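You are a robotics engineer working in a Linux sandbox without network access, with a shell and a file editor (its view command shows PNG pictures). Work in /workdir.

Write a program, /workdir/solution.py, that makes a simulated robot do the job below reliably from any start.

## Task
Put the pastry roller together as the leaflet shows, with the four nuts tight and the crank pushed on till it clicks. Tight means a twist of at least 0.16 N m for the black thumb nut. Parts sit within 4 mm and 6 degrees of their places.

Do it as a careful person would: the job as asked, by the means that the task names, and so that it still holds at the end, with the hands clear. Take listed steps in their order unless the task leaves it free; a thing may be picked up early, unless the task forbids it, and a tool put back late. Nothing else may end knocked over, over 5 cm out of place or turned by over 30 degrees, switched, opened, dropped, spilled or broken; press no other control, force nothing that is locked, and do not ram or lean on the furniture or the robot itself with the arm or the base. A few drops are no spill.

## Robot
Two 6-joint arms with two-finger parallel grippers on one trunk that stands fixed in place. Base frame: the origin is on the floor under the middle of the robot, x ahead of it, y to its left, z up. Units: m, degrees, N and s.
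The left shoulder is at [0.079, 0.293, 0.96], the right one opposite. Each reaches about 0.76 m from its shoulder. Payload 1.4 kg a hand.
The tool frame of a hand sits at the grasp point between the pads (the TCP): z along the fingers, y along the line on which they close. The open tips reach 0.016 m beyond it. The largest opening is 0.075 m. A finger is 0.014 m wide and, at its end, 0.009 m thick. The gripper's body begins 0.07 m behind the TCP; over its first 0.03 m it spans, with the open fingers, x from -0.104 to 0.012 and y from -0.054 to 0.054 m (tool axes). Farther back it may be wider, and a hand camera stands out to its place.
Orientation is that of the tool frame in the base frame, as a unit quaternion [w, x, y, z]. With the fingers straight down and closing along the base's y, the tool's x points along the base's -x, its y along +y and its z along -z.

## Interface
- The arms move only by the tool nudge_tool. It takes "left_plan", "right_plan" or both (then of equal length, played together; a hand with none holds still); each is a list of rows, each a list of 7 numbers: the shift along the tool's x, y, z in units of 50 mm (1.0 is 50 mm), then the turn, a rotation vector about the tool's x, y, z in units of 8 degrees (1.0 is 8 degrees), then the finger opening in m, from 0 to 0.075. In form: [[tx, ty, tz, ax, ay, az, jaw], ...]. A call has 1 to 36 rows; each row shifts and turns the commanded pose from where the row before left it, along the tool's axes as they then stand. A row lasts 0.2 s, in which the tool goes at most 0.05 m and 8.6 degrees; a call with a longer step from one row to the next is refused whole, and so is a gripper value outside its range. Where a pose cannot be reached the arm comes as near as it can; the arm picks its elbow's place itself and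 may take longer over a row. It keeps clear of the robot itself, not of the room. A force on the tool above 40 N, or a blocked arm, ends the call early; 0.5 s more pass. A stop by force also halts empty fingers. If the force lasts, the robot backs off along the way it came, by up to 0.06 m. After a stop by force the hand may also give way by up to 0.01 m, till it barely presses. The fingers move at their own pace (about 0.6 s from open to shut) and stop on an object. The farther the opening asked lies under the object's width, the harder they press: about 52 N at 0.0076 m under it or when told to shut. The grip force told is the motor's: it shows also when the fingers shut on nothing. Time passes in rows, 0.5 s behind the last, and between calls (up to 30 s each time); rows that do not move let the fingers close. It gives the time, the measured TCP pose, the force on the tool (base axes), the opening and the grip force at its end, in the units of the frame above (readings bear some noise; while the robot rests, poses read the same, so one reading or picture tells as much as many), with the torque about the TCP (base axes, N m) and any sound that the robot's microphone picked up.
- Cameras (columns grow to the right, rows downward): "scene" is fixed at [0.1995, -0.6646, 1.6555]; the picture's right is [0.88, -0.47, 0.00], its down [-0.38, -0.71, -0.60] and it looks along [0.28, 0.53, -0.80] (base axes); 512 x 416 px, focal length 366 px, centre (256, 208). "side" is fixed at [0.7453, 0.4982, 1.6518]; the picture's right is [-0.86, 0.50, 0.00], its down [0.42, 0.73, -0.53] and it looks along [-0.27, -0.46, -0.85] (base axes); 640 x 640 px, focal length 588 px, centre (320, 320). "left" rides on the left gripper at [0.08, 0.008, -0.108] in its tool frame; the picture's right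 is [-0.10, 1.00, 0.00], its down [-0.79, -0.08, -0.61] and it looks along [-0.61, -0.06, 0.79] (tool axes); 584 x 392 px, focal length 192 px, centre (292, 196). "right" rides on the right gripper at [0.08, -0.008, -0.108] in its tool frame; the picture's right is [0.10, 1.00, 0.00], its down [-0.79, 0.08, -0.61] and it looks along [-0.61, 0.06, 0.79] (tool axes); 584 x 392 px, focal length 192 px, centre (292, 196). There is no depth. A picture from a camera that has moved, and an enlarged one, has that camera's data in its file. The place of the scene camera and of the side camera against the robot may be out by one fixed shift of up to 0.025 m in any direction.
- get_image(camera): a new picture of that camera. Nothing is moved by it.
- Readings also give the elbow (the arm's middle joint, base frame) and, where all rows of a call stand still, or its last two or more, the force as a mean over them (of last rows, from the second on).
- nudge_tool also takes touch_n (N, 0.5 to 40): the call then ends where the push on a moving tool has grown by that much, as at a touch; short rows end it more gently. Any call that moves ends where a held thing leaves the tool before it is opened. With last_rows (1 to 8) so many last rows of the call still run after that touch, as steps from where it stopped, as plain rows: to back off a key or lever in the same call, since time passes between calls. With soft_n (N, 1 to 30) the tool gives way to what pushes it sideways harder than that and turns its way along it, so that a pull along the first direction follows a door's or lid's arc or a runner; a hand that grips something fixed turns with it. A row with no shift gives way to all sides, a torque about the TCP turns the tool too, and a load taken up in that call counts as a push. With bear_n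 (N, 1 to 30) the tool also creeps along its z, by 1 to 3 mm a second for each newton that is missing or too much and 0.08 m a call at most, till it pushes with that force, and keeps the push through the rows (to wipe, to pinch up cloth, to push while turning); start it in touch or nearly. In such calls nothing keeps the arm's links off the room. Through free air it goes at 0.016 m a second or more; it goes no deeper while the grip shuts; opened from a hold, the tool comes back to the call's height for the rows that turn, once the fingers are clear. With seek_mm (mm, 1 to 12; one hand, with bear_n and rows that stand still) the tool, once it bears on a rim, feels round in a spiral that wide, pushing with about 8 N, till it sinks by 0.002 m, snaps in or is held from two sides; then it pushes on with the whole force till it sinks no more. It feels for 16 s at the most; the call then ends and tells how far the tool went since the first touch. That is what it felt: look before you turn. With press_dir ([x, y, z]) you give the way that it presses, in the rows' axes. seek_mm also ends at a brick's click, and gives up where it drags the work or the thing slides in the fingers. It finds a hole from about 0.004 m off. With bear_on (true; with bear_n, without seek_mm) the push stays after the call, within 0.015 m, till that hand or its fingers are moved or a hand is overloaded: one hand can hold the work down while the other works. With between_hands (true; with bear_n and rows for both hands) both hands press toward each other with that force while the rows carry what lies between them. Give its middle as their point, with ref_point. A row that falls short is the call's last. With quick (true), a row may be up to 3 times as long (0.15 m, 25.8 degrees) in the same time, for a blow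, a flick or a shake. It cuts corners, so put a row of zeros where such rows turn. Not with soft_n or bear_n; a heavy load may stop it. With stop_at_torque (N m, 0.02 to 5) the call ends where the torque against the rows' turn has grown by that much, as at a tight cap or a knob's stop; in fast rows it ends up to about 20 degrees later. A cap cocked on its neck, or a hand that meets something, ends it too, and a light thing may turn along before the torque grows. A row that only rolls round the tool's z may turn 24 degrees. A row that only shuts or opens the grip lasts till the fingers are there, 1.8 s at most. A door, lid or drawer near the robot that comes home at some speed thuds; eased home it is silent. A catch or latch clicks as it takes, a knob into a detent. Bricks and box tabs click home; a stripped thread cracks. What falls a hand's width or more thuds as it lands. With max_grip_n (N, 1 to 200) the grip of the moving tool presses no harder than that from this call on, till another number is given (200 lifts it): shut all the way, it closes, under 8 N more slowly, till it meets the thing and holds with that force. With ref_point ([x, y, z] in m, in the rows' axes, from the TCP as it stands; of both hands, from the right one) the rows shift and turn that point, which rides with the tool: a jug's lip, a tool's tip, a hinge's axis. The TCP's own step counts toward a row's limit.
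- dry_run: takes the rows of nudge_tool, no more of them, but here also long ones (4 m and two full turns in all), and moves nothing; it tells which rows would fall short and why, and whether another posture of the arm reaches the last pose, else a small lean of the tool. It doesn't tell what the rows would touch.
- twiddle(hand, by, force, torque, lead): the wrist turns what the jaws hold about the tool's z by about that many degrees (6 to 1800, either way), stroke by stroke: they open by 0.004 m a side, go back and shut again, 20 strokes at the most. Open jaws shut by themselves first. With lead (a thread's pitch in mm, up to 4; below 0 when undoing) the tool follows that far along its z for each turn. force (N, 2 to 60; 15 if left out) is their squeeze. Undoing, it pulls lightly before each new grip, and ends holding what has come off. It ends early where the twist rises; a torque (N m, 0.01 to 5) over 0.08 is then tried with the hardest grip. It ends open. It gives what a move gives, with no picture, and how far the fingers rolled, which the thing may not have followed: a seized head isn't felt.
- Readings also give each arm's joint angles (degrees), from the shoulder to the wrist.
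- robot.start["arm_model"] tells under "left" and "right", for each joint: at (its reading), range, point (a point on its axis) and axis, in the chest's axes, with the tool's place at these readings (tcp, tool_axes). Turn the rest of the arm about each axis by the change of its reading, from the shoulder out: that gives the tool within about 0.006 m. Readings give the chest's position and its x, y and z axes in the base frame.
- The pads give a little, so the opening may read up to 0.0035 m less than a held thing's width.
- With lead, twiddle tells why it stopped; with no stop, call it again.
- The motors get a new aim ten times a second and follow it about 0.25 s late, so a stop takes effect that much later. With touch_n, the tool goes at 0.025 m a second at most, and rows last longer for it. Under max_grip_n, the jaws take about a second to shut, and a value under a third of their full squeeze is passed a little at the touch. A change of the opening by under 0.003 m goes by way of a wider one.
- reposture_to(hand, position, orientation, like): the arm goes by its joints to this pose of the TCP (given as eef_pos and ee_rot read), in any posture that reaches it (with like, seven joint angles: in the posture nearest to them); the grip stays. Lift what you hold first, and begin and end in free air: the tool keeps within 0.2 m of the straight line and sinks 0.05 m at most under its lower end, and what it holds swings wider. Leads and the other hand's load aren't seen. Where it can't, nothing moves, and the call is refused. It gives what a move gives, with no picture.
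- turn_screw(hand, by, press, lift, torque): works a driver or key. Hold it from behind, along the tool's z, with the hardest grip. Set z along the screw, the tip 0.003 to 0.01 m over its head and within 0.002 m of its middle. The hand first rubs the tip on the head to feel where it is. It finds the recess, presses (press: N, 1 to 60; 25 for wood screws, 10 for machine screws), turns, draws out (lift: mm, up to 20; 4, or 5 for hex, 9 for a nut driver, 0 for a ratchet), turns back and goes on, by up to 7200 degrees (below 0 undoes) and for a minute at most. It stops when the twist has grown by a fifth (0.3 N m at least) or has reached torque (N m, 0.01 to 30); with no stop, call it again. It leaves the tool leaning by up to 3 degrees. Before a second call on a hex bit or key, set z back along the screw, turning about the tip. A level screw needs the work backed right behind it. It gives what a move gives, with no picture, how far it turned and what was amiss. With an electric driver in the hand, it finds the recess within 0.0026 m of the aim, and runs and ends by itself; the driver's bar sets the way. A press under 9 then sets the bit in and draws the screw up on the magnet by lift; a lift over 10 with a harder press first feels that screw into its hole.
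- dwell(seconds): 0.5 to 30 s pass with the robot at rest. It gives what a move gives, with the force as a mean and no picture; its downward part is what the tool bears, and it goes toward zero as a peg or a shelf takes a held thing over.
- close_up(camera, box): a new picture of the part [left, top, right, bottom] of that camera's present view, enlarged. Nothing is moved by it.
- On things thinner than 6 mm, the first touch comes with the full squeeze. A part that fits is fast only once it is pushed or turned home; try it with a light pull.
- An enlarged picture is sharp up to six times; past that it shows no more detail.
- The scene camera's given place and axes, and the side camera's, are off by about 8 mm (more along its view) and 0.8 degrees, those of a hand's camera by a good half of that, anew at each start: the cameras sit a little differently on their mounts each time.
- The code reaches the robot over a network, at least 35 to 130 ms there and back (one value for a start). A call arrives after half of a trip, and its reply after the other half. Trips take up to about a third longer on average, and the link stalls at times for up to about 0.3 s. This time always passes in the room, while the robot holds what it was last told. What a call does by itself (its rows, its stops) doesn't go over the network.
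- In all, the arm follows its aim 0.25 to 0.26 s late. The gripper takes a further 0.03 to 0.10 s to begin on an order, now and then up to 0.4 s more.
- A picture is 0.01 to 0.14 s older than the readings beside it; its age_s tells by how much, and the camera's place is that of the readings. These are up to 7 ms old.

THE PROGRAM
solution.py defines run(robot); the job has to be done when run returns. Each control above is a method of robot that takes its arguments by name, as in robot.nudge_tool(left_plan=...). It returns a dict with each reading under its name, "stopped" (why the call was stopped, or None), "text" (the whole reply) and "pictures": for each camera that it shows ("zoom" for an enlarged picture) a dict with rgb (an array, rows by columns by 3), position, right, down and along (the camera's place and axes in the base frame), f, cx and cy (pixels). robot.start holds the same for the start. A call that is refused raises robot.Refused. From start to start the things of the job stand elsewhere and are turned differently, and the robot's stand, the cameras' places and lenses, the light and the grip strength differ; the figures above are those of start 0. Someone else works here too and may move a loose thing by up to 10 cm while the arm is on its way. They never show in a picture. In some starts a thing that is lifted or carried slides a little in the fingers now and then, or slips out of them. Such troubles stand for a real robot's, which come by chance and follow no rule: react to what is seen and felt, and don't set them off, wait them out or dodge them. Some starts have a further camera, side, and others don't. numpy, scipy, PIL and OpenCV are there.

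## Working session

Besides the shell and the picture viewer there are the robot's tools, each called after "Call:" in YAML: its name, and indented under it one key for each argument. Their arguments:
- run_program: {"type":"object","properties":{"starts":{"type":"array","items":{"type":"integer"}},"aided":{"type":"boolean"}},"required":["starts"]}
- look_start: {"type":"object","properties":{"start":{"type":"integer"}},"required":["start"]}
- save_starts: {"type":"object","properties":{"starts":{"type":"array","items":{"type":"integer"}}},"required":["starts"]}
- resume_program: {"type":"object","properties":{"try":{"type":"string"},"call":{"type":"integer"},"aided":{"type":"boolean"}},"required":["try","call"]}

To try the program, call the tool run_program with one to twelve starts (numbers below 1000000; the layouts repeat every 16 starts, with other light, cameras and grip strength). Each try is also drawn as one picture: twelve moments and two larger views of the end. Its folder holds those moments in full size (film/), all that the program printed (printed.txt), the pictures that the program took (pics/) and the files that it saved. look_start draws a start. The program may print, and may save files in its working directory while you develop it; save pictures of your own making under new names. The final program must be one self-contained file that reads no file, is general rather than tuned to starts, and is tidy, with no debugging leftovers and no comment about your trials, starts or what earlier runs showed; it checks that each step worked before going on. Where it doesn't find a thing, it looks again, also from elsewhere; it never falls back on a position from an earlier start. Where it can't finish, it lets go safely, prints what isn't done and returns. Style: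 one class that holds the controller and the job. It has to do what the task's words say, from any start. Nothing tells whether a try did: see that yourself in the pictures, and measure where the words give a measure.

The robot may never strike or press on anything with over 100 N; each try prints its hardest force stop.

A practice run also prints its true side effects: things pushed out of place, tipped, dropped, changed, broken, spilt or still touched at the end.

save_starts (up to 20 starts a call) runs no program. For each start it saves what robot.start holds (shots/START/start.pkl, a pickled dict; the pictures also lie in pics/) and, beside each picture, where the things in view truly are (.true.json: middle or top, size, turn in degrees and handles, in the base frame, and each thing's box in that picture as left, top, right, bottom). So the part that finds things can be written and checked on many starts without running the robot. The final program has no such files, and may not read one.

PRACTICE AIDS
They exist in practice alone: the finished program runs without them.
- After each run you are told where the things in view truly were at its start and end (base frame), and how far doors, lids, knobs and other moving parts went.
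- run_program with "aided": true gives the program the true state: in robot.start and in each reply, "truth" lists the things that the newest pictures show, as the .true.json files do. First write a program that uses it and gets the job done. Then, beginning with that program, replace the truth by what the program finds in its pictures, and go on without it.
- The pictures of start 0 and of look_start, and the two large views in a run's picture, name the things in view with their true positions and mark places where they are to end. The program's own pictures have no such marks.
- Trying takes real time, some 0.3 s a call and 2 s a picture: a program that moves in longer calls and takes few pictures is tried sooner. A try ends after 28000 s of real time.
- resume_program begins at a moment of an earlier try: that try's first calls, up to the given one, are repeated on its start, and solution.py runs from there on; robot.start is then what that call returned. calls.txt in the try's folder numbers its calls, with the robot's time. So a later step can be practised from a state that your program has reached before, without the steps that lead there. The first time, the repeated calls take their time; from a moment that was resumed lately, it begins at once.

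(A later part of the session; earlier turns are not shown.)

```bash
cd /workdir; cat src/b_shape.py | sed -n 95,356p
```

```text
                   body.edges[:, 12]] for body, pose in bodies]
    return Record(edges=np.concatenate(edges), rounded=False,
                  planes=np.concatenate([body.planes @ inv(pose) for body, pose in bodies]))


def skin(solids, step):
    """Points all over the surface of some solids."""
    points = []
    for corners in solids:
        for a, b, c in corners[ConvexHull(corners).simplices]:
            count = int(np.ceil(max(norm(a - b), norm(b - c), norm(c - a)) / step))
            u, v = grid(*[np.linspace(0, 1, count + 1)] * 2)
            points.append((a + np.outer(u, b - a) + np.outer(v, c - a))[u + v < 1.001])
    points = np.concatenate(points)
    first = np.unique(np.round(points / step), axis=0, return_index=True)[1]
    return np.concatenate([points[first], *solids])


STUDS = [(x, y) for x in (70, -70) for y in (28, -28)]
PLATE_TOP, STUD_TOP = 15, 145
FRAMES = {"pan": (45.2, 110.8), "feed table": (-109.2, -46.3)}


def base_shape():
    pieces = [box((-94.6, -114.8, 2), (94.6, 114.8, PLATE_TOP), step=5),
              spots(zip(*grid((-85, -30, 30, 65), (-102, -20, 20, 102), [PLATE_TOP])), EZ, GREEN)]
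    for x, y in STUDS:
        pieces += [rod((x, y, PLATE_TOP), (x, y, STUD_TOP - 1), 3.95, ends=(False, False), step=7),
                   ring(np.array([x, y, STUD_TOP]), EZ, 3)]
    for y0, y1 in FRAMES.values():
        pieces += [rectangle(-58.6, 58.6, y0, y1, 19.8, step=7),
                   rectangle(-56.1, 56.1, y0 + 2.5, y1 - 2.5, 19.8, step=7)]
    arrow = [(-3.5, -105.3), (3.5, -105.3), (3.5, -78.1), (9.4, -78.1), (0, -54.2), (-9.4, -78.1),
             (-3.5, -78.1), (-3.5, -105.3)]
    pieces += [lines([(78.2 + x, y, 16) for x, y in arrow]),
               spots([(78.2, y, 16) for y in range(-98, -62, 5)], EZ, GOLD)]
    return shape(*pieces, anchor=(0, 0, PLATE_TOP, GREEN), period=360, grain=8)


def block_shape(height, colour, grooves):
    pieces = [box((-11, -40, 0), (11, 40, height), colour)]
    for z, face in ((0, -EZ), (height, EZ)):
        pieces += [ring(np.array([0, y, z]), face, 5) for y in (28, -28)]
        if z in grooves:
            pieces[0].edges = [e for e in pieces[0].edges if abs(e[1]) > 6.6 or e[2] != z]
            pieces += [lines([(-11, y, z), (11, y, z)], face) for y in (6.6, -6.6)]
            pieces += [lines([(11 * side, 6.6 * np.cos(a), z - 6.6 * np.sin(a) * face[2])
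                              for a in np.linspace(0, np.pi, 7)], EX * side, face)
                       for side in (1, -1)]
    return shape(*pieces, anchor=(0, 14, height / 2, colour), period=180, grain=4)


def roller_shape(end):
    return shape(rod((-56, 0, 0), (56, 0, 0), 19.4, STEEL),
                 rod((56, 0, 0), (end, 0, 0), 6, ends=(False, True), step=1.2),
                 rod((-84, 0, 0), (-56, 0, 0), 6, ends=(False, False)),
                 rod((-95, 0, 0), (-84, 0, 0), 20.8, WHITE),
                 anchor=(-89.5, 0, 0, RIDGED), period=360, grain=5)


def nut_shape():
    return shape(rod((0, 0, 6), (0, 0, 18), 13.2, BLACK, step=2),
                 rod((0, 0, 0), (0, 0, 6), 8.5, ends=(True, False)),
                 ring(18 * EZ, EZ, 4.3), ring(0 * EZ, -EZ, 4.3),
                 anchor=(0, 0, 11, BLACK), period=0, grain=3)


def crank_shape():
    return shape(rod((0, 0, 0), (20, 0, 0), 12.8, STEEL), ring(0 * EX, -EX, 6.3),
                 box((14, 11, -8), (20, 58, 8)),
                 rod((30, 50, 0), (58, 50, 0), 11, BLACK, ends=(False, False), step=1.5),
                 rod((20, 50, 0), (65, 50, 0), 8, ends=(False, True), step=None),
                 anchor=(44, 50, 0, BLACK), period=360, grain=4)


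def pan_shape():
    walls = [((-54, -27, 0), (54, -24, 25.5)), ((-54, 24, 0), (54, 27, 25.5)),
             ((-54, -27, 0), (-51, 27, 25.5)), ((51, -27, 0), (54, 27, 25.5))]
    outside = box((-53.8, -26.8, 0.5), (53.8, 26.8, 25), GOLD)
    rim = np.array([(-51, -24, 25), (51, -24, 25), (51, 24, 25), (-51, 24, 25), (-51, -24, 25)])
    return shape(piece(outside.edges, paint=outside.paint),
                 *[lines([a, b], EZ, np.cross(EZ, unit(b - a))) for a, b in zip(rim, rim[1:])],
                 *[box(low, high, step=None) for low, high in walls],
                 rounded=True, anchor=(0, 0, 13, GOLD), period=180, grain=5)


def feed_table_shape():
    return shape(box((-54, -27, 0), (-51, 27, 94), step=4), box((51, -27, 0), (54, 27, 94), step=4),
                 box((-51, -27, 76), (51, 27, 79), STEEL, step=4),
                 anchor=(0, 0, 79, STEEL), period=180, grain=6)


TRAY, TRAY_RIM, TRAY_FLOOR = np.array([168.5, 134.5, 0]), 13.5, 4


def tray_shape():
    quarter, angle = grid(np.arange(4), (0.01, 30, 60, 89.99))
    outs = turn(Z, 90 * quarter + angle)[:, :3, 0]
    middles, pieces = np.sign(outs) * (TRAY - 18), []
    for k in range(len(outs)):
        middle, out = middles[[k - 1, k]], outs[[k - 1, k]]
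        rim, inner, foot = middle + 18 * out + TRAY_RIM * EZ, middle + 15 * out, middle + 14 * out
        face = unit(out.sum(0))
        pieces += [lines(rim, EZ, face, step=8), lines(inner + TRAY_RIM * EZ, EZ, -face, step=8),
                   lines(foot, face, -EZ, step=8),
                   spots(np.linspace(*rim - 1.5 * out, 2 + int(norm(rim[1] - rim[0]) / 15)), EZ, TIN),
                   piece(solids=[np.r_[rim, foot, inner + TRAY_RIM * EZ, foot - 3 * out]])]
    return shape(*pieces, rounded=True)


SHAPES = {"base": base_shape(), "tray": tray_shape(),
          "cradle": shape(*[box((x - 7, -15, -21), (x + 7, 15, 4), step=None) for x in (68, -68)]),
          "riser": block_shape(40, GREEN, ()),
          "lower bearing": block_shape(20, GOLD, (20,)),
          "middle bearing": block_shape(40, WHITE, (0, 40)),
          "cap": block_shape(20, RED, (0,)),
          "long roller": roller_shape(100), "short roller": roller_shape(82),
          "nut": nut_shape(), "pan": pan_shape(), "feed table": feed_table_shape(),
          "crank": crank_shape()}
BLOCKS = ("riser", "lower bearing", "middle bearing", "cap")


def rests(kind):
    """The ways in which a part can lie on the table, each with the turns that set it upright."""
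    if "roller" in kind:
        return [(shift(z=25 * MM), 0)]
    if kind == "crank":
        return [*[(shift(z=13 * MM) @ turn(X, angle), 0) for angle in (-2, 182)],
                (shift(z=4 * MM) @ turn(Y, -90) @ turn(Z, 17), 1)]
    ways = [(np.eye(4), 0), (turn(X, 90), 1), (turn(X, 180), 2), (turn(Y, 90), 2)]
    if kind in FRAMES:
        ways.insert(1, (ways.pop()[0], 1))
    if kind in ("riser", "middle bearing"):
        del ways[2]
    if kind == "nut":
        del ways[3]
    return [(shift(z=-act(way, SHAPES[kind].corners)[:, 2].min()) @ way, turns) for way, turns in ways]


# The outline of a finger as the hand's camera sees it; y counts from the pad.
FINGER_OUTLINE = [(7, 21.6, -44.4), (7, 17.7, -35), (7, 13.3, -24.5), (7, 8.3, -12.5),
                  (7, 7.2, -8.9), (7, 5.6, 0.2), (7, 4.2, 8.3), (7, 2.6, 16.8), (7, 0.1, 16),
                  (-3.9, 0.3, 17.6), (-7.5, 0.2, 13.1), (-11.5, 0.2, 8.6), (-17.1, 0.2, 2.7),
                  (-23.8, 0.6, -5.2), (-30.7, 1.2, -12.2), (-38.7, 1.7, -21.4), (-43.9, 2.1, -26.9)]
# Its sections: z, the x of its back, its thickness.
FINGER_SECTIONS = [(16, -7, 9), (-14, -37, 9.5), (-60, -104, 27)]
FINGER = shape(*[piece(solids=[[(x, y, z) for z, back, thick in FINGER_SECTIONS[k:k + 2]
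                                for x in (7, back) for y in (0, thick)]]) for k in (0, 1)])
PALM = shape(box((-104, -54, -100), (12, 54, -60), step=None),
             rod((-44, 0, -260), (-44, 0, -100), 42, ends=(False, False), step=None),
             box((68, -24, -132), (101, 24, -98), step=None),
             box((0, -15, -150), (68, 15, -112), step=None))
PALM_SKIN = np.r_[skin(PALM.solids, 18 * MM),
                  np.stack(grid(np.linspace(-104, 12, 18), np.linspace(-54, 54, 17), [-59]), 1) * MM]


def finger_poses(gap):
    return [np.diag([1, side, 1, 1]) @ shift(y=gap / 2) for side in (1, -1)]


def hand_skin(gap):
    shut = np.r_[PALM_SKIN, FINGER.skin, FINGER.skin * [1, -1, 1]]
    sides = np.repeat([0, 0.5, -0.5], [len(PALM_SKIN), len(FINGER.skin), len(FINGER.skin)])
    return shut + np.multiply.outer(gap, np.outer(sides, EY))


def fingers_shape(gap):
    return shape(*[lines((np.array(FINGER_OUTLINE) + [0, gap / MM / 2, 0]) * [1, side, 1],
                         np.array([0.6, 0, -0.8]), step=1.5) for side in (1, -1)])


# ------------------------------------------------------------------------------ holds and seats

PAD = 9 * MM                                 # from the TCP to the middle of the finger tips


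def block_grips(height):
    return [(X, 22, grid([0], (0, 14, -14, 28, -28), height - np.array([15, 12, 8, 4.5, 1, -1.5]))),
            (Z, height, grid((0, 4.5, -4.5), (15, -15, 31, -31), [height / 2]))]


# How a part can be held: its axis along which the fingers close, its width there, and where.
GRIPS = {"riser": block_grips(40), "middle bearing": block_grips(40),
         "lower bearing": block_grips(20), "cap": block_grips(20),
         "long roller": [(Y, 38.8, grid((-3, 12, -18), [0], [0]))],
         "short roller": [(Y, 38.8, grid((-3, 12, -18), [0], [0]))],
         "nut": [(Y, 27.6, grid([0], [0], (8, 11.5, 14, 17, 19.5)))],
         "pan": [(Y, 54, grid((0, 20, -20, 38, -38), [0], (12, 17, 22))),
                 (Y, 3, grid((0, 20, -20, 36, -36), (25.5, -25.5), (16, 22)))],
         "feed table": [(Y, 54, grid((0, 20, -20), [0], [77])),
                        (X, 3, grid((52.5, -52.5), (0, 14, -14), (91, 94)))],
         "crank": [(X, 51, grid([39.5], (50, 53), (0, 3))), (X, 20, grid([10], [0], (2, 5))),
                   (Y, 25.6, grid([3.5], [0], [2])), (Z, 25.6, grid([12], [0], [0]))]}


def holds(kind, lying):
    """The tool's poses in a part's frame that hold it from above if it lies in one of the given
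    poses, with their widths and costs."""
    poses, widths, costs = [], [], []
    for axis, width, points in GRIPS[kind]:
        points = np.stack(points, 1) * MM
        index, flip, pitch = grid(np.arange(len(points)), (0, 180), np.arange(0, 360, 7.5))
        frame = (turn(Z, 90), np.eye(4), turn(X, 90))[axis]
        poses.append(shift(*points[index].T) @ frame @ turn(Z, flip) @ turn(Y, pitch) @ shift(z=-PAD))
        widths.append(np.full(len(index), width * MM))
        depths = (act(lying, SHAPES[kind].corners)[..., 2:].max(1) - act(lying, points)[..., 2]).max(0)
        costs.append(norm((points[index] - SHAPES[kind].skin.mean(0))[:, :2], axis=1) / 0.015
                     + 6 * ramp(depths[index], 4.5 * MM, -1.5 * MM) + ramp(depths[index], 12 * MM, 4.5 * MM))
    poses, widths, costs = map(np.concatenate, (poses, widths, costs))
    tools = lying[:, None] @ poses
    usable = ((tools[..., 2, 2] < -0.55) & (np.abs(tools[..., 2, 1]) < 0.3)).any(0)
    if "roller" in kind:
        usable &= poses[:, 2, 2] < 0
    return Record(poses=poses[usable], widths=widths[usable], costs=costs[usable])


def spins(kind):
    """The turns of a round part in its own frame that leave it as it is."""
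    if "roller" in kind:
        return turn(X, np.arange(0, 360, 7.5))
    return turn(Z, np.arange(0, 360, 15) if kind == "nut" else [0])


def twins(kind):
    """All the turns of a part in its own frame that leave it as it is."""
    return turn(Z, [0, 180]) if kind in (*BLOCKS, *FRAMES) else spins(kind)


def seat(kind, x, y, z):
    """A part's place on the base (mm).

    It has all the part's poses there with their costs, its way in, the distance at which the part
    meets a rim if it is off, its play at that rim, how far it may sink by itself, and the poses in
    which it may be found after that.
    """
    poses, way_in, rim, play, drop = twins(kind), (STUD_TOP + 8 - z) * EZ, STUD_TOP - z, 2.4, 0
    if kind in BLOCKS:
        drop = min(32, 134 - z)
    elif kind in FRAMES:
        way_in, rim, drop = 20 * EZ, 7, 45
    elif "roller" in kind:
        way_in, rim = way_in + 10 * EZ, 19
    costs = np.zeros(len(poses))
    landings = shift(z=np.arange(0, (8 if kind == "nut" else drop) + 3, 6) * MM)
    if kind == "crank":
        # The roller gives way to the push, so the hand needs room beyond the crank's place.
        depth, skew, lever = grid((-4, 1), (0, 2, -2), np.arange(0, 360, 7.5))
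        poses = shift(depth * MM) @ turn(Z, skew) @ turn(X, lever)
        costs, way_in, rim, play = 14 * (depth > 0) + 2 * np.abs(skew), 24 * EX, 11, 1.4
        depth, lever = grid((0, 6, 12), np.arange(-90, 270, 15))
        landings = shift(depth * MM) @ turn(X, lever)
    pose = shift(x * MM, y * MM, z * MM)
    return Record(kind=kind, pose=pose, poses=pose @ poses, costs=costs, way_in=way_in * MM,
                  rim=rim * MM, play=play * MM, drop=drop * MM, landings=pose @ landings)


LEAFLET = [*[seat("riser", x, 0, 15) for x in (70, -70)],
           *[seat("lower bearing", x, 0, 55) for x in (70, -70)], seat("long roller", 0, 0, 75),
           *[seat("middle bearing", x, 0, 75) for x in (70, -70)], seat("short roller", 0, 0, 115),
           *[seat("cap", x, 0, 115) for x in (70, -70)], *[seat("nut", x, y, 135) for x, y in STUDS],
           seat("pan", 0, 78, 15), seat("feed table", 0, -77.7, 15), seat("crank", 86, 0, 75)]
FIRST_STEP = {step.kind: number for number, step in reversed(list(enumerate(LEAFLET)))}
```

```bash
cd /workdir; cat src/d_ctl.py
```

```text
# ------------------------------------------------------------------------------- the workplace

TABLE = 0.74                                 # first guess; the base's own height corrects it
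BENCH = (0.15, 0.78, -0.68, 0.70)            # where parts are looked for: x0, x1, y0, y1
CELL, MAP_CORNER, MAP_SIZE = 2 * MM, np.array([-0.2, -0.9]), (580, 900)
MARGINS = np.array([1.5, 5, 12, 24]) * MM    # the grades of clearance
PACES = np.array([10, 10, 15, 25, 38]) * MM    # the length of a row at each of them
TRUNK = shape(box((-100, -420, 0), (160, 420, 876), step=None),
              *[rod((60, y, 0), (60, y, 1000), 52, step=None) for y in (300, -300)])
# The robot itself keeps these balls around its hand (x, y, z, radius) off a box around its trunk.
GUARD_BALLS = np.array([(x, y * side, z, radius) for side in (1, -1) for x, y, z, radius in (
    (2, 56, -32, 41), (-15, 38, -87, 55), (-116, 63, -66, 30), (87, 6, -147, 42))]) * MM
GUARD_BOX = np.array([0.132, 0.42, 0.87])
KIT = {"cap": 2, "lower bearing": 2, "riser": 2, "pan": 1, "middle bearing": 2, "short roller": 2,
       "crank": 1, "nut": 4, "feed table": 1}    # both rollers look like the short one from afar
LIKELY, FOUND, PLAIN, SURE = 0.3, 0.36, 0.45, 0.55    # merits of a part that is found in pictures
HOVER = 0.045 * EZ                           # from where a lying part is approached
LIFT = shift(*np.outer(HOVER, [0, 1]))
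SEAT_ROOM, STAND_ROOM = 10 * MM, 20 * MM     # how far the fingers open to let go
DETOUR = 16                                  # the cost above which a regrasp is considered
STRAIN = 30                                  # the cost above which a far part is drawn nearer
STROKE, STROKE_STEP = 210, 3                 # the longest turn of a nut in one grip, and its steps
THREAD, NUT_GAP = 1.25 * MM, 44 * MM
TIGHT = 0.36                                 # N m as read; well over the 0.16 N m that are asked for
NO_BLOCKS = np.zeros((0, 12, 4))


class Setback(Exception):
    """A step did not work out; the thing, if one is named, has to be looked for anew."""

    def __init__(self, message, thing=None):
        super().__init__(message)
        self.thing = thing


def thing_at(kind, pose):
    """A thing in the workplace.

    Once it is built in, its seat is its pose in the base's frame; it is home when that is checked.
    """
    return Record(kind=kind, body=SHAPES[kind], pose=pose, seat=None, home=False, misses=0,
                  regrasps=0, astray=False, missing=False)


def centre_of(thing):
    return act(thing.pose, thing.body.skin).mean(0)


def resting(thing):
    """The way in which a thing lies, and the turns that set it upright."""
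    return max(rests(thing.kind), key=lambda way: abs(way[0][2, :3] @ thing.pose[2, :3] + 0.01))


def map_cells(points):
    """Where points lie in a map of the workplace."""
    cells = ((points[..., :2] - MAP_CORNER) / CELL + 0.5).astype(int)
    return cells[..., 0].clip(0, MAP_SIZE[0] - 1), cells[..., 1].clip(0, MAP_SIZE[1] - 1)


class Assembler:
    """The controller of both arms and the job that they do."""

    def __init__(self, robot):
        self.robot = robot
        count = len(ARM_ERRORS)
        self.state = np.r_[np.zeros(2 * count), 0.42, 0, TABLE, 0]
        self.doubt = np.diag(np.r_[ARM_ERRORS, ARM_ERRORS, 0.3, 0.3, 0.03, 90] ** 2)
        self.arms = [Record(name=name, slots=slice(k * count, (k + 1) * count), way=np.zeros(6),
                            stickiness=np.full(6, 0.9), jaw=0.075, load=None, grip=None, mount=None,
                            white=np.ones(3), mishaps=[])
                     for k, name in enumerate(SIDE)]
        self.base = thing_at("base", None)
        self.base.missing = True
        self.things, self.dice = [], np.random.default_rng(0)
        self.far, self.level, self.clicked, self.attempt = 0.62, None, False, None
        self.read(robot.start)
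        for arm in self.arms:
            arm.aim = arm.q

    # -------------------------------------------------------------------------------- the arms

    def read(self, reply):
        self.reply = reply
        self.clicked |= "snap" in str(reply.get("heard"))
        for arm in self.arms:
            a, mirror = reply[arm.name + "_joint angles"], -SIDE[arm.name]
            arm.q = np.array([mirror * a[0], a[1], a[3], a[4], mirror * (a[5] - 90), mirror * a[6]])
            arm.gap = reply[arm.name + "_finger_gap"]

    def pose(self, arm, q=None):
        return true_pose(arm.name, arm.q if q is None else q, self.state[arm.slots])

    def joints(self, arm, pose):
        return true_joints(arm.name, pose, self.state[arm.slots])

    def send(self, arm, aims, **options):
        """Plays a row for each of the aims, or more if it is far; tells whether all of them ran."""
        aims = np.r_[[arm.aim], aims]
        poses = forward(arm.name, aims)[0]
        length, angle = apart(poses[:-1], poses[1:])
        aims = np.concatenate([np.linspace(a, b, 2 + int(excess))[1:] for a, b, excess
                               in zip(aims, aims[1:], np.maximum(length / 0.046, angle / 8))])
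        for part in np.split(aims, range(36, len(aims), 36)):
            poses = forward(arm.name, np.r_[[arm.aim], part])[0]
            rows = untwist(inv(poses[:-1]) @ poses[1:]) / np.repeat([0.05, 8], 3)
            plan = [[*row, float(arm.jaw)] for row in rows.tolist()]
            try:
                self.read(self.robot.nudge_tool(**{arm.name + "_plan": plan}, **options))
            except self.robot.Refused as refusal:
                raise Setback(f"a move was refused ({refusal})") from refusal
            arm.aim = part[-1]
            if self.reply["stopped"] or "out of reach" in self.reply["text"]:
                if not self.reply["stopped"]:
                    self.relax(arm)
                arm.aim, arm.way = arm.q, np.zeros(6)
                return False
        return True

    def relax(self, arm):
        """Takes back an aim that the arm could not reach."""
        position, orientation, like = (self.reply[arm.name + key]
                                       for key in ("_eef_pos", "_ee_rot", "_joint angles"))
        with suppress(self.robot.Refused):
            self.read(self.robot.reposture_to(hand=arm.name, position=position,
                                              orientation=orientation, like=like))

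    @staticmethod
    def lag(arm, q):
        return friction(q) * arm.stickiness * arm.way

    def follow(self, arm, path, pace=0.035, rest=0, **options):
        """Moves along a path of joint angles at a pace (m a row), leading the joints' friction."""
        path = np.array(path)
        tools = forward(arm.name, path)[0]
        length, angle = apart(tools[:-1], tools[1:])
        pace = np.broadcast_to(pace, len(path))[1:]
        clock = np.r_[0, np.cumsum(np.maximum(length / pace, angle / np.minimum(6.3, 400 * pace)))]
        ticks = np.linspace(0, clock[-1], int(np.ceil(clock[-1] + 1e-6)) + 1)[1:]
        if len(ticks) > 3:
            ticks = np.r_[ticks[:-1], clock[-1] - 0.3, clock[-1]]
        rows = np.stack([np.interp(ticks, clock, joint) for joint in path.T], 1)
        offset = arm.aim - path[0] - self.lag(arm, path[0])
        aims, turning = [], path[0]
        for q in rows:
            moves = (q - turning) * arm.way > 0
            moves |= np.abs(q - turning) > 0.07
            arm.way = np.where(moves, np.sign(q - turning), arm.way)
            turning = np.where(moves, q, turning)
            aims.append(turning + offset + self.lag(arm, turning))
        aims = np.clip(aims + aims[-1:] * rest, JOINT_LOW - OVERRUN, JOINT_HIGH + OVERRUN)
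        return self.send(arm, aims, **options)

    def reach(self, arm, poses):
        """Joint angles for some poses; the tool leans outward where it has to."""
        swing, leans = self.joints(arm, poses)[:, 0], np.arange(0, 30, 0.5)[:, None]
        leaning = turn(Z, swing) @ turn(Y, -leans) @ turn(Z, -swing) @ poses
        leaning[..., :3, 3] = origin(poses)
        q = self.joints(arm, leaning)
        best = (slack(q).clip(None, 0) - 0.1 * leans).argmax(0)
        return q[best, np.arange(len(poses))].clip(JOINT_LOW, JOINT_HIGH)

    def straight(self, arm, start, goal):
        distance, angle = apart(start, goal)
        count = 2 + int(max(distance / 0.005, angle / 2))
        return np.r_[[self.joints(arm, start)],
                     self.reach(arm, between(start, goal, np.linspace(0, 1, count)[1:]))]

    def legs(self, arm, poses):
        return np.concatenate([self.straight(arm, a, b) for a, b in zip(poses, poses[1:])])

    def glide(self, arm, goal, pace=0.015, start=None, **options):
        """Moves the tool along a straight line."""
        start = self.pose(arm) if start is None else start
        return self.follow(arm, self.straight(arm, start, goal), pace, **options)

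    def settle(self, arm, goal, within, way=np.zeros(3), tries=4):
        """Corrects the tool's pose in free air till the readings agree with the goal; a joint that
        turns back shows by its overshoot how much friction it has."""
        for _ in range(tries):
            before = arm.way
            if miss(self.pose(arm), goal, way) < within or not self.glide(arm, goal):
                break
            overshoot = (arm.q - self.reach(arm, goal[None])[0]) * (arm.way - before) / 2
            arm.stickiness = np.clip(arm.stickiness - 0.25 * overshoot / friction(arm.q), 0.4, 1.25)

    def ease(self, arm):
        """Takes the strain off the arm without moving it."""
        self.send(arm, np.linspace(arm.aim, arm.q + self.lag(arm, arm.q), 5))

    def set_jaws(self, arm, opening):
        arm.jaw = opening
        self.send(arm, np.tile(arm.aim, (2 + int(abs(opening - arm.gap) / 0.03), 1)))

    # ----------------------------------------------------------------------------- clear paths

    def standing(self, without=None):
        return [t for t in self.things
                if t is not without and not any(t is arm.load for arm in self.arms)]

    def relief(self, floor=0.025, without=None, coming=()):
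        """Height maps of the workplace, one for each grade of clearance; the coming seats count
        as filled."""
        standing = self.standing(without) + [thing_at(s.kind, self.base.pose @ s.pose) for s in coming]
        bodies = [(t.body, t.pose) for t in standing] + [(TRUNK, np.eye(4))]
        solids = [act(pose, corners) for body, pose in bodies for corners in body.solids]
        heights = np.zeros(MAP_SIZE, np.float32)
        for corners in sorted(solids, key=lambda c: c[:, 2].max()):
            cells = np.round((corners[:, 1::-1] - MAP_CORNER[::-1]) / CELL * 16).astype(np.int32)
            cv2.fillConvexPoly(heights, cv2.convexHull(cells), float(corners[:, 2].max()), shift=4)
        # Beyond the farthest part stand other things, the tall leaflet among them.
        self.far = max([self.far] + [act(t.pose, t.body.corners)[:, 0].max() for t in standing])
        beyond = MAP_CORNER[0] + CELL * np.arange(MAP_SIZE[0])[:, None] - self.far - 0.025
        heights = np.maximum(heights, self.table() + np.maximum(
            0.16 if self.level is None else floor, np.where(beyond > 0, 2.5 * beyond, -1)))
        discs = [cv2.getStructuringElement(cv2.MORPH_ELLIPSE, (2 * int(m / CELL) + 1,) * 2)
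                 for m in MARGINS]
        return np.stack([cv2.dilate(heights.astype(np.float32), disc) + margin
                         for disc, margin in zip(discs, MARGINS)], -1)

    def table(self):
        return self.state[-2]

    @staticmethod
    def sunk(relief, points):
        """How deep a cloud of points lies in each of the height maps."""
        return (relief[map_cells(points)] - points[..., 2:]).max(-2)

    def shortfall(self, arm, relief, q, gap, load=None):
        """How much higher hand, forearm and load (points in the tool's frame) have to be for
        each grade of clearance."""
        read, elbow, wrist = forward(arm.name, q)
        forearm = wrist[..., None, :] + np.linspace(0, 0.8, 18)[:, None] * (elbow - wrist)[..., None, :]
        hand = act(self.pose(arm, q), hand_skin(gap) if load is None else np.r_[hand_skin(gap), load])
        rims = self.table() + 0.014 - hand[..., :len(PALM_SKIN), 2].min(-1, keepdims=True)
        beyond = np.abs(act(read, GUARD_BALLS[:, :3])) - GUARD_BOX
        overhang = (GUARD_BALLS[:, 3:] + MARGINS) ** 2 - (beyond[..., :2].clip(0) ** 2).sum(-1)[..., None]
        guard = np.where(overhang > 0, np.sqrt(np.abs(overhang)) - beyond[..., 2:], -1).max(-2)
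        return np.maximum(np.maximum(self.sunk(relief, hand), np.maximum(guard, rims)),
                          self.sunk(relief, forearm - 0.035 * EZ)[..., [2, 2, 3, 3]])

    def clearance(self, *arguments):
        """How many of the margins are kept; 0 is a collision."""
        return (self.shortfall(*arguments) < 0).sum(-1)

    def load_skin(self, arm):
        return None if arm.load is None else act(arm.grip, arm.load.body.skin)

    def route(self, arm, goal, relief):
        """The lowest clear path to the goal's joint angles, and the clearance along it."""
        gap, load = max(arm.gap, arm.jaw), self.load_skin(arm)
        ends, best = to_polar(np.array([arm.q, goal])), (-np.inf, None, None)
        reach = UPPER_ARM + FOREARM - 0.004
        for tilt, rise, pull in zip(*grid((0, 12, 24), (-1, 0, 0.03, 0.06, 0.1, 0.15, 0.21), (0, 0.06))):
            if best[0] > (-100 if tilt else -1):
                break
            vias = ends - [0, pull, 0, tilt, 0, 0]
            vias[:, 2] = np.maximum(vias[:, 2], min(0.38, ends[:, 2].max() + rise))
            vias[:, 1] = np.clip(vias[:, 1], 0.14, np.sqrt(reach ** 2 - vias[:, 2] ** 2))
            corners = [ends[0], *(vias if rise >= 0 or pull else []), ends[1]]
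            path = [ends[:1]]
            for a, b in zip(corners, corners[1:]):
                count = 1 + int(norm((b - a) * [0.008, 1, 1, 0.004, 0.004, 0.002]) / 0.011)
                path.append(np.linspace(a, b, count + 1)[1:])
            limits = np.minimum(JOINT_LOW, arm.q), np.maximum(JOINT_HIGH, arm.q)
            path = np.clip(from_polar(np.concatenate(path)), *limits)
            grades = self.clearance(arm, relief, path, gap, load)
            places = origin(self.pose(arm, path))
            wanted = np.minimum(*(grades[k] + norm(places - places[k], axis=1) // 0.035
                                  for k in (0, -1))).clip(0, len(MARGINS))
            merit = -np.sum(np.maximum(0, wanted - grades) * np.where(grades, 1, 100))
            if merit > best[0]:
                best = merit, path, grades
        return best[1:] if best[0] > -100 else (None, None)

    def travel(self, arm, goal, relief=None):
        """Takes the arm to the goal's joint angles, the other one being out of the way."""
        for other in self.arms:
            if other is not arm and np.abs(other.q - self.rest_joints(other)).max() > 12:
                self.drive(other, self.rest_joints(other), self.relief())
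< truncated lines 280-371 >
...------------------------------------------------ calibration

    def calibrate_mount(self, arm):
        """Finds the camera's place on the hand from the fingers, and its colour cast."""
        picture = self.photo(arm, (146, 150, 438, 346))
        picture.blocks, fingers = NO_BLOCKS, fingers_shape(arm.gap)
        doubt = spread(np.array([4, 4, 8]), 0.3, inv(arm.mount))
        starts = arm.mount[:3, :3] @ np.array(grid((-6, 0, 6), (-6, 0, 6), (-6, 6))) * MM
        best = max((fit(fingers, start, [picture], doubt, (3, 1.5, 0.7, 0.3), mean=picture.tool)
                    for start in picture.tool @ shift(*starts)), key=lambda found: found.score)
        if best.score > 0.5:
            arm.mount = inv(best.pose) @ picture.pose
        backs = np.stack(grid([7 * MM], (arm.gap / 2 + 6 * MM) * np.array([1, -1]),
                              np.linspace(-35, -15, 20) * MM), 1)
        grey = np.median(sample(picture.smooth, project(picture, act(best.pose, backs))[None])[0], 0)
        arm.white = (grey / grey.mean()).astype(np.float32)
        return best.score > 0.5

    def base_pose(self, state):
        return shift(*np.moveaxis(state[..., -4:-1], -1, 0)) @ turn(Z, state[..., -1])

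    def sight_base(self, pictures, widths=(3, 1.5, 0.7, 0.4), start=None, least=0.3):
        """Fits the base in pictures from one posture and updates the calibration with that.

        Gives the fit, with the base's pose as the hand has to take it in this posture.
        """
        arm, q = pictures[0].arm, pictures[0].q
        tool, base = self.register(pictures[0]).tool, self.base_pose(self.state)
        for picture in pictures[1:]:
            self.register(picture)
        nudges = np.r_[ARM_ERRORS, ARM_ERRORS, MM, MM, MM, 1] * 0.01
        states = self.state + np.diag(nudges)
        seen = inv(base) @ tool @ inv(true_pose(arm.name, q, states[:, arm.slots]))
        slopes = untwist(seen @ self.base_pose(states)).T / nudges
        wobble = slopes[:, arm.slots][:, -6:]
        self.doubt[-4:, -4:] += np.diag([0.2 * MM, 0.2 * MM, 0, 0.05]) ** 2
        doubt = slopes @ self.doubt @ slopes.T + wobble @ spread(0.8, 0.15) @ wobble.T
        built = [t for t in self.things if t.home and t.kind in BLOCKS]
        body = combined([(self.base.body, np.eye(4))] + [(t.body, t.seat) for t in built])
        found = fit(body, base if start is None else start, pictures, doubt, widths,
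                    self.blocks(self.base, *built), base)
        found.good = found.score > least and found.share > 0.03
        if not found.good:
            found.pose = base
            return found
        gain = self.doubt @ slopes.T @ inv(doubt)
        left = inv(inv(doubt) + found.information) + spread(0.2, 0.03)
        self.state = self.state + gain @ untwist(inv(base) @ found.pose)
        self.doubt = self.doubt - gain @ (doubt - left) @ gain.T
        self.base.pose = self.base_pose(self.state)
        for thing in self.things:
            if thing.home:
                thing.pose = self.base.pose @ thing.seat
        found.pose = self.pose(arm, q) @ inv(tool) @ found.pose
        return found

    def find_base(self, arm):
        """Searches for the base from several places; gives the picture that shows it."""
        body, rest = self.base.body, shift(z=self.table())
        known = [] if self.base.pose is None else [self.base.pose]
        for place in known + [shift(0.42, y * SIDE[arm.name]) @ rest for y in (0.12, -0.1, 0.35)]:
            self.look_at(arm, origin(place), 0.42)
            for glimpse in known + sweep(body, rest, self.photo(arm), BENCH, 1):
                if norm(origin(glimpse - place)) > 0.04:
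                    self.look_at(arm, origin(glimpse), 0.42)
                picture = self.photo_of(arm, act(glimpse, body.corners), 0.05)
                for start in sweep(body, rest, picture, around(glimpse, 0.1), 2):
                    state, doubt = self.state.copy(), self.doubt.copy()
                    if self.base.missing:
                        self.state[-4:-2], self.state[-1] = origin(start)[:2], heading(start)
                        self.doubt[-4:, -4:] += np.diag([0.05, 0.05, 0, 20]) ** 2
                    if self.sight_base([picture], (10, 7, 4, 2, 1), start, 0.38).good:
                        self.base.missing = False
                        return picture
                    self.state, self.doubt = state, doubt
        raise Setback("the base was not found", self.base)

    def calibrate(self):
        """Has each arm look at the base in several postures."""
        prior, pictures = self.doubt.copy(), []
        for arm in self.arms[::-1]:
            self.set_jaws(arm, 0.075)
            self.photo(arm)
            self.look_at(arm, (0.42, 0.12 * SIDE[arm.name], self.table()), 0.42)
            self.calibrate_mount(arm)
            own = [self.find_base(arm)]
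            for _ in range(4):
                self.look_at(arm, origin(self.base.pose) + 0.04 * EZ, 0.34, [picture.q for picture in own])
                own.append(self.photo_of(arm, act(self.base.pose, self.base.body.corners)))
                self.sight_base(own[-1:], (10, 6, 3, 1.5, 0.7))
            pictures += own
        self.doubt = prior
        for picture in pictures:
            self.sight_base([picture])
        self.things.append(self.base)

    # ----------------------------------------------------------------------- finding the parts

    def blocks(self, thing, *excepted):
        """The solids of the other things that may hide this one."""
        others = [(arm.load, self.pose(arm) @ arm.grip) for arm in self.arms if arm.load is not None]
        others += [(t, t.pose) for t in self.standing() if t.kind not in ("tray", "cradle")]
        return np.concatenate([NO_BLOCKS] + [
            planes_at(t.body, pose) for t, pose in others if norm(origin(pose - thing.pose)) < 0.25
            and not any(t is other for other in (thing, *excepted))])

    def judge(self, thing, pictures, doubt):
        """Rates a supposed part by all the pictures, and takes its pose from the clearest one."""
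        total, weights, clearest, start = 0.0, 0.0, 0.0, thing.pose
        for picture in pictures:
            if in_view(picture, act(start, thing.body.corners)).mean() < 0.45:
                continue
            blocks = self.blocks(thing)
            found = fit(thing.body, start, [picture], spread(*doubt, start), (4, 2.5, 1.5, 0.8), blocks)
            merit = found.score * (0.5 + 0.5 * colour_match(thing.body, found.pose, picture, blocks))
            total, weights = total + merit * found.share ** 2, weights + found.share ** 2
            clearness = merit * found.share * picture.f / norm(origin(picture.pose - start)) ** 0.5
            if clearness > clearest:
                thing.pose, clearest = found.pose, clearness
        thing.merit = total / (weights + 0.25)
        return thing

    @staticmethod
    def overlaps(thing, others):
        body = thing.body
        core = act(thing.pose, 0.75 * body.skin + 0.25 * body.skin.mean(0))
        width = np.ptp(body.corners, axis=0)[:2].min()
        return any(norm(centre_of(other) - centre_of(thing)) < 0.8 * width if other.kind == thing.kind else
                   (planes_at(other.body, other.pose) @ np.c_[core, np.ones(len(core))].T
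                    < 2 * MM).all(1).any(0).mean() > 0.15 for other in others)

    def search(self, kind, count, pictures, area=BENCH, astray=False):
        """The likeliest parts of a kind that the pictures show besides the known things.

        Parts that have gone astray may lie on any side, and aslant on top of something.
        """
        body, tried, chosen = SHAPES[kind], [], []
        doubt = np.array([(7, 7, 7), (6, 6, 6)] if astray else [(7, 7, 2.5), (1, 1, 5)])
        for rest, _ in rests(kind)[:None if astray else 1]:
            for picture in pictures:
                for start in sweep(body, shift(z=self.table() + 2 * MM) @ rest, picture, area, count + 1):
                    found = fit(body, start, [picture], spread(*doubt, start), (4, 2.5, 1.5, 0.8))
                    thing = thing_at(kind, found.pose)
                    if found.score < 0.42 or self.overlaps(thing, self.things + [
                            t for t in chosen if t.merit > SURE and not astray]):
                        continue
                    tried.append(self.judge(thing, pictures, doubt))
                    chosen = []
                    for thing in sorted(tried, key=lambda t: -t.merit):
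                        if thing.merit > LIKELY and not self.overlaps(thing, chosen):
                            chosen.append(thing)
                if sum(thing.merit > SURE for thing in chosen) >= count:
                    break
        return chosen[:count]

    def find_trays(self, pictures):
        """Finds the trays as grey rectangles on the table."""
        step, yaws, scores = 5 * MM, np.arange(-90, 90, 3), []
        xs, ys = (np.arange(0, size * CELL, step) + corner for size, corner in zip(MAP_SIZE, MAP_CORNER))
        points = np.stack(grid(xs, ys, [self.table() + TRAY_RIM * MM]), 1)
        grey = sum(in_view(picture, points).reshape(len(xs), -1) * (sample(
            colour_maps(picture)[TIN], project(picture, points).reshape(len(xs), -1, 2)) - 0.5)
            for picture in pictures).clip(-0.5, 0.5)
        around_middle = np.stack(grid(*[np.arange(-50, 51) * step] * 2, [0]), 1)
        for yaw in yaws:
            beyond = (np.abs(act(turn(Z, -yaw), around_middle)) - TRAY * MM)[:, :2].max(1)
            rim = np.where(np.abs(beyond) < 0.025, -np.sign(beyond), 0).reshape(101, 101)
            scores.append(cv2.filter2D(grey, -1, rim / np.abs(rim).sum()))
        scores = np.array(scores) * ((xs > BENCH[0]) & (xs < BENCH[1]))[:, None]
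        for _ in range(2):
            k, i, j = np.unravel_index(scores.argmax(), scores.shape)
            if scores[k, i, j] > 0.25:
                tray = thing_at("tray", shift(xs[i], ys[j], self.table()) @ turn(Z, yaws[k]))
                tray.pose = fit(tray.body, tray.pose, pictures, spread(np.array([5, 5, 0.01]), np.array(
                    [0.01, 0.01, 2])), (5, 3.5, 2.5), self.blocks(tray)).pose
                self.things.append(tray)
            scores[:, np.hypot(xs[:, None] - xs[i], ys - ys[j]) < 0.3] = 0

    def loose(self, *kinds):
        return [t for t in self.things if t.kind in kinds and t.seat is None]

    def nearer_arm(self, point):
        return self.arms[int(point[1] < 0)]

    def name_roller(self, roller):
        """Tells from a close look which way round a roller lies, and how long its shaft is."""
        arm = self.nearer_arm(origin(roller.pose))
        self.look_at(arm, origin(roller.pose), 0.27)
        picture = self.photo_of(arm, act(roller.pose, roller.body.corners), 0.03)
        roller.pose = max((locate(roller.body, pose, picture, spread(np.array([7, 5, 3]), 2), NO_BLOCKS)
                           for pose in roller.pose @ turn(Z, [0, 180])), key=lambda f: f.merit).pose
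        stub = shape(rod((85, 0, 0), (100, 0, 0), 6, ends=(False, True), step=1))
        roller.stub = fit(stub, roller.pose, [picture], spread(0.7, 0.3), (1.2, 0.7)).score

    def overview(self, offset=0.0):
        """Pictures that cover the whole bench."""
        pictures = []
        for x, y in ((0.29, 0.2), (0.29, 0.47), (0.46, 0.47), (0.63, 0.47), (0.63, 0.2), (0.46, 0.2),
                     (0.29, -0.07), (0.29, -0.33), (0.46, -0.33), (0.63, -0.33), (0.63, -0.07), (0.46, -0.07)):
            arm = self.nearer_arm((x, y))
            if self.look_at(arm, (x, y + origin(self.base.pose)[1] + offset, self.table()), 0.4):
                pictures.append(self.photo(arm, (146, 0, 438, 196)))
        return pictures

    def survey(self):
        """Finds the parts and the trays, and marks the level ground between them."""
        pictures = []
        for offset in (0, 0.09, -0.09):
            pictures = self.overview(offset) + pictures
            for kind, count in KIT.items():
                if len(self.loose(kind)) < count:
                    self.things += self.search(kind, count - len(self.loose(kind)), pictures)
            if len(self.loose(*KIT)) == sum(KIT.values()):
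                break
        else:
            raise Setback("some of the parts were not found")
        self.find_trays(pictures)
        for thing in self.loose(*KIT):
            thing.pose = shift(z=-self.footing(thing)) @ thing.pose
        self.far, level = 0.0, np.zeros(MAP_SIZE, np.uint8)
        bounds = self.loose("base", "tray") if len(self.loose("tray")) == 2 else self.things
        corners = np.concatenate([act(t.pose, t.body.corners) for t in bounds])[:, 1::-1]
        cells = np.round((corners - MAP_CORNER[::-1]) / CELL).astype(np.int32)
        self.level = cv2.fillConvexPoly(level, cv2.convexHull(cells), 1) > 0
        rollers = self.loose("short roller")
        for roller in rollers:
            self.name_roller(roller)
            self.things.append(thing_at("cradle", roller.pose))
        longer = max(rollers, key=lambda roller: roller.stub)
        longer.kind, longer.body = "long roller", SHAPES["long roller"]

    def find_near(self, kind, guesses):
        """Looks closely for a part at some guesses and around the first; gives the likeliest."""
        spot, pictures = np.r_[origin(guesses[0])[:2], self.table() + 0.03], []
        arm = self.nearer_arm(spot)
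        for _ in range(3):
            if self.look_at(arm, spot, 0.33, [picture.q for picture in pictures]):
                pictures.append(self.photo_of(arm, spot[None], 0.14))
        found = [self.judge(thing_at(kind, pose), pictures, (6, 5)) for pose in guesses]
        found = [t for t in found if not self.overlaps(t, self.things)]
        found += self.search(kind, 1, pictures, around(guesses[0], 0.2), astray=True)
        found = sorted((t for t in found if t.merit > FOUND), key=lambda t: -t.merit)[:1]
        for t in found:
            t.pose = fit(t.body, t.pose, pictures, spread(8, 6), (4, 2.5, 1.5), self.blocks(t)).pose
        return found

    def refind(self, thing, guesses=()):
        """Looks for a part that was moved or dropped: at some guesses, around its last place, and
        then everywhere."""
        self.things = [t for t in self.things if t is not thing]
        found = self.find_near(thing.kind, [thing.pose, *guesses])
        area = BENCH[0], self.far + 0.04, *BENCH[2:]
        for offset in (0, 0.09):
            if all(t.merit < PLAIN for t in found):
                for glimpse in self.search(thing.kind, 3, self.overview(offset), area, astray=True):
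                    if all(t.merit < SURE for t in found):
                        found += [t for t in self.find_near(thing.kind, [glimpse.pose]) if t.merit > PLAIN]
        self.things.append(thing)
        if found:
            thing.pose = max(found, key=lambda t: t.merit).pose
            thing.missing, thing.astray = False, True
```

```bash
cd /workdir; cat dev/L; dev/L 051_start105 735 800 "settle" | cut -c1-200; cat runs/051_start105/printed.txt | tail -20 | cut -c1-400
```

```text
#!/bin/bash
# L run from to [extra grep -v]
awk -F'[][ ]' -v a=$2 -v b=$3 '$2>=a && $2<=b' /workdir/runs/$1/log.txt | grep -v -E "${4:-XXXX}" | sed -E 's/  +/ /g; s/\[ /[/g' | cut -c1-170
[735 1715] shut 26.2
[736 1720] STOPPED nudge_tool stopped in row 19 (right hand): the torque grew by the amount asked; the commanded pose is now the measured one
[740 1725] stroke 70 (41, True) T [0.16, -0.25, 0.57] F [0.5, -1.0, -0.6] gap 26.1
[744 1733] shut 26.4
[745 1734] stroke SLOW 70 (2, True) T [0.06, -0.24, 0.46] F [-2.3, -1.2, 0.2] gap 26.4
[748 1737] base right pic 748 score 0.61 share 0.58 innov [0.2 0.1 0.9 -0. 0.1 0.1] -> [360.14 -252.74 742.64 92.94] 
[748 1737] SEATED nut [-0.9 0.4 1.2 0.2 -0.8 0. ] merits [0.65 0.65]
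[748 1737] DUMP 14
[748 1737] STEP 14 pan
[751 1743] sight pan pic 751 merit 0.64 score 0.65 share 0.95 moved [0.5 2.6 0.2 -0.3 0.3 -0.1] 
[751 1743] PICK pan right cost 3.5 skew 0 gap 23 tool [516.1 -306.5 766.8 -103.1 177.8] grip [-0. 25.5 25. ]
[755 1749] shut 1.7
[756 1751] glide True off [-1.3 0.7 -4.8 -0.4 0.1 -0. ] F [0.3, 1.2, -0.9]
[757 1751] inspect pan pic 757 merit 0.68 score 0.68 share 0.75 gap 1.7 moved [2.4 -0. -0.8 -0.1 -1.5 0.3] 
[759 1757] inspect pan pic 759 merit 0.60 score 0.60 share 0.73 gap 1.7 moved [0.1 -0.2 -0.6 -0. 0.1 0.2] 
[760 1757] base right pic 760 score 0.61 share 0.38 innov [-0.3 -0. 0.3 0.1 0. 0. ] -> [360.19 -252.78 742.79 92.95] 
[762 1759] inspect pan pic 762 merit 0.75 score 0.75 share 0.75 gap 1.7 moved [0.8 0.1 -0.8 0.3 0.9 -0.3] 
[763 1759] base right pic 763 score 0.62 share 0.33 innov [-0. -0.3 0.3 0.1 0.1 -0. ] -> [360.26 -252.75 742.81 92.93] 
[764 1761] ENTER True aim [-0. 78. 15. 0. 0.] at [-1.4 76.8 16.1 0.2 0.4] F [-0.14 -0.79 -0.1 ]
[765 1762] ENTER True aim [-0. 78. 15. 0. 0.] at [-1.4 76.8 16.1 0.2 0.4] F [0.61 0.17 0.6 ]
[766 1763] release pan [-1.4 76.6 16.4 0.2 0.5]
[769 1765] base right pic 769 score 0.59 share 0.41 innov [-1.3 0. 0.6 -0. 0.2 -0.2] -> [360.34 -252.85 743.01 92.9 ] 
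[769 1765] SEATED pan [0.6 -0.4 -2.1 -0.7 -0.3 -0.7] merits [0.63 0.63 0.62 0.61 0.64 0.29 0.24 0.22]
[769 1765] DUMP 15
[769 1765] STEP 15 feed table
[772 1776] sight feed table pic 772 merit 0.69 score 0.69 share 1.00 moved [0.9 2.4 -0.2 0.2 -0.1 -0.4] 
[772 1776] PICK feed table right cost 3.1 skew 0 gap 74 tool [432.7 -427.1 831.3 168.8 164.7] grip [2.3 -0. 85.7]
[775 1781] shut 52.9
[776 1783] glide True off [-2.4 2.5 -5.4 -0.2 0.7 0. ] F [-0.3, 0.2, -2.4]
[777 1783] inspect feed table pic 777 merit 0.67 score 0.67 share 0.94 gap 52.9 moved [-0.7 -0.1 -0.2 -0.1 -0.1 -0.2] 
[779 1790] inspect feed table pic 779 merit 0.60 score 0.63 share 0.95 gap 52.9 moved [0.1 0. -0.2 0.1 -0. 0.1] 
[780 1790] base right pic 780 score 0.19 share 0.41 innov [0.3 0.6 1.1 0. -0.2 -0.2] -> [360.34 -252.85 743.01 92.9 ] FAILED
[780 1790] base right pic 780 score 0.18 share 0.41 innov [-0.4 2.1 0.7 -0. -0.1 -0.1] -> [360.34 -252.85 743.01 92.9 ] FAILED
[782 1794] base right pic 782 score 0.18 share 0.41 innov [-0. 0.8 0.8 0. -0.1 -0.2] -> [360.34 -252.85 743.01 92.9 ] FAILED
[782 1794] base right pic 782 score 0.18 share 0.41 innov [-0.3 2.3 0.8 0. -0.1 -0.2] -> [360.34 -252.85 743.01 92.9 ] FAILED
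[783 1797] SETBACK the base is not where it was
[800 1828] SETBACK the base was not found
[65] the nut is not where it was
[783] the base is not where it was
[800] the base was not found
[817] the base was not found
[834] the base was not found
[851] the base was not found
[868] the base was not found
[885] the base was not found
Stopped because the base was not found. Not done: 1 x feed table, 1 x crank
```

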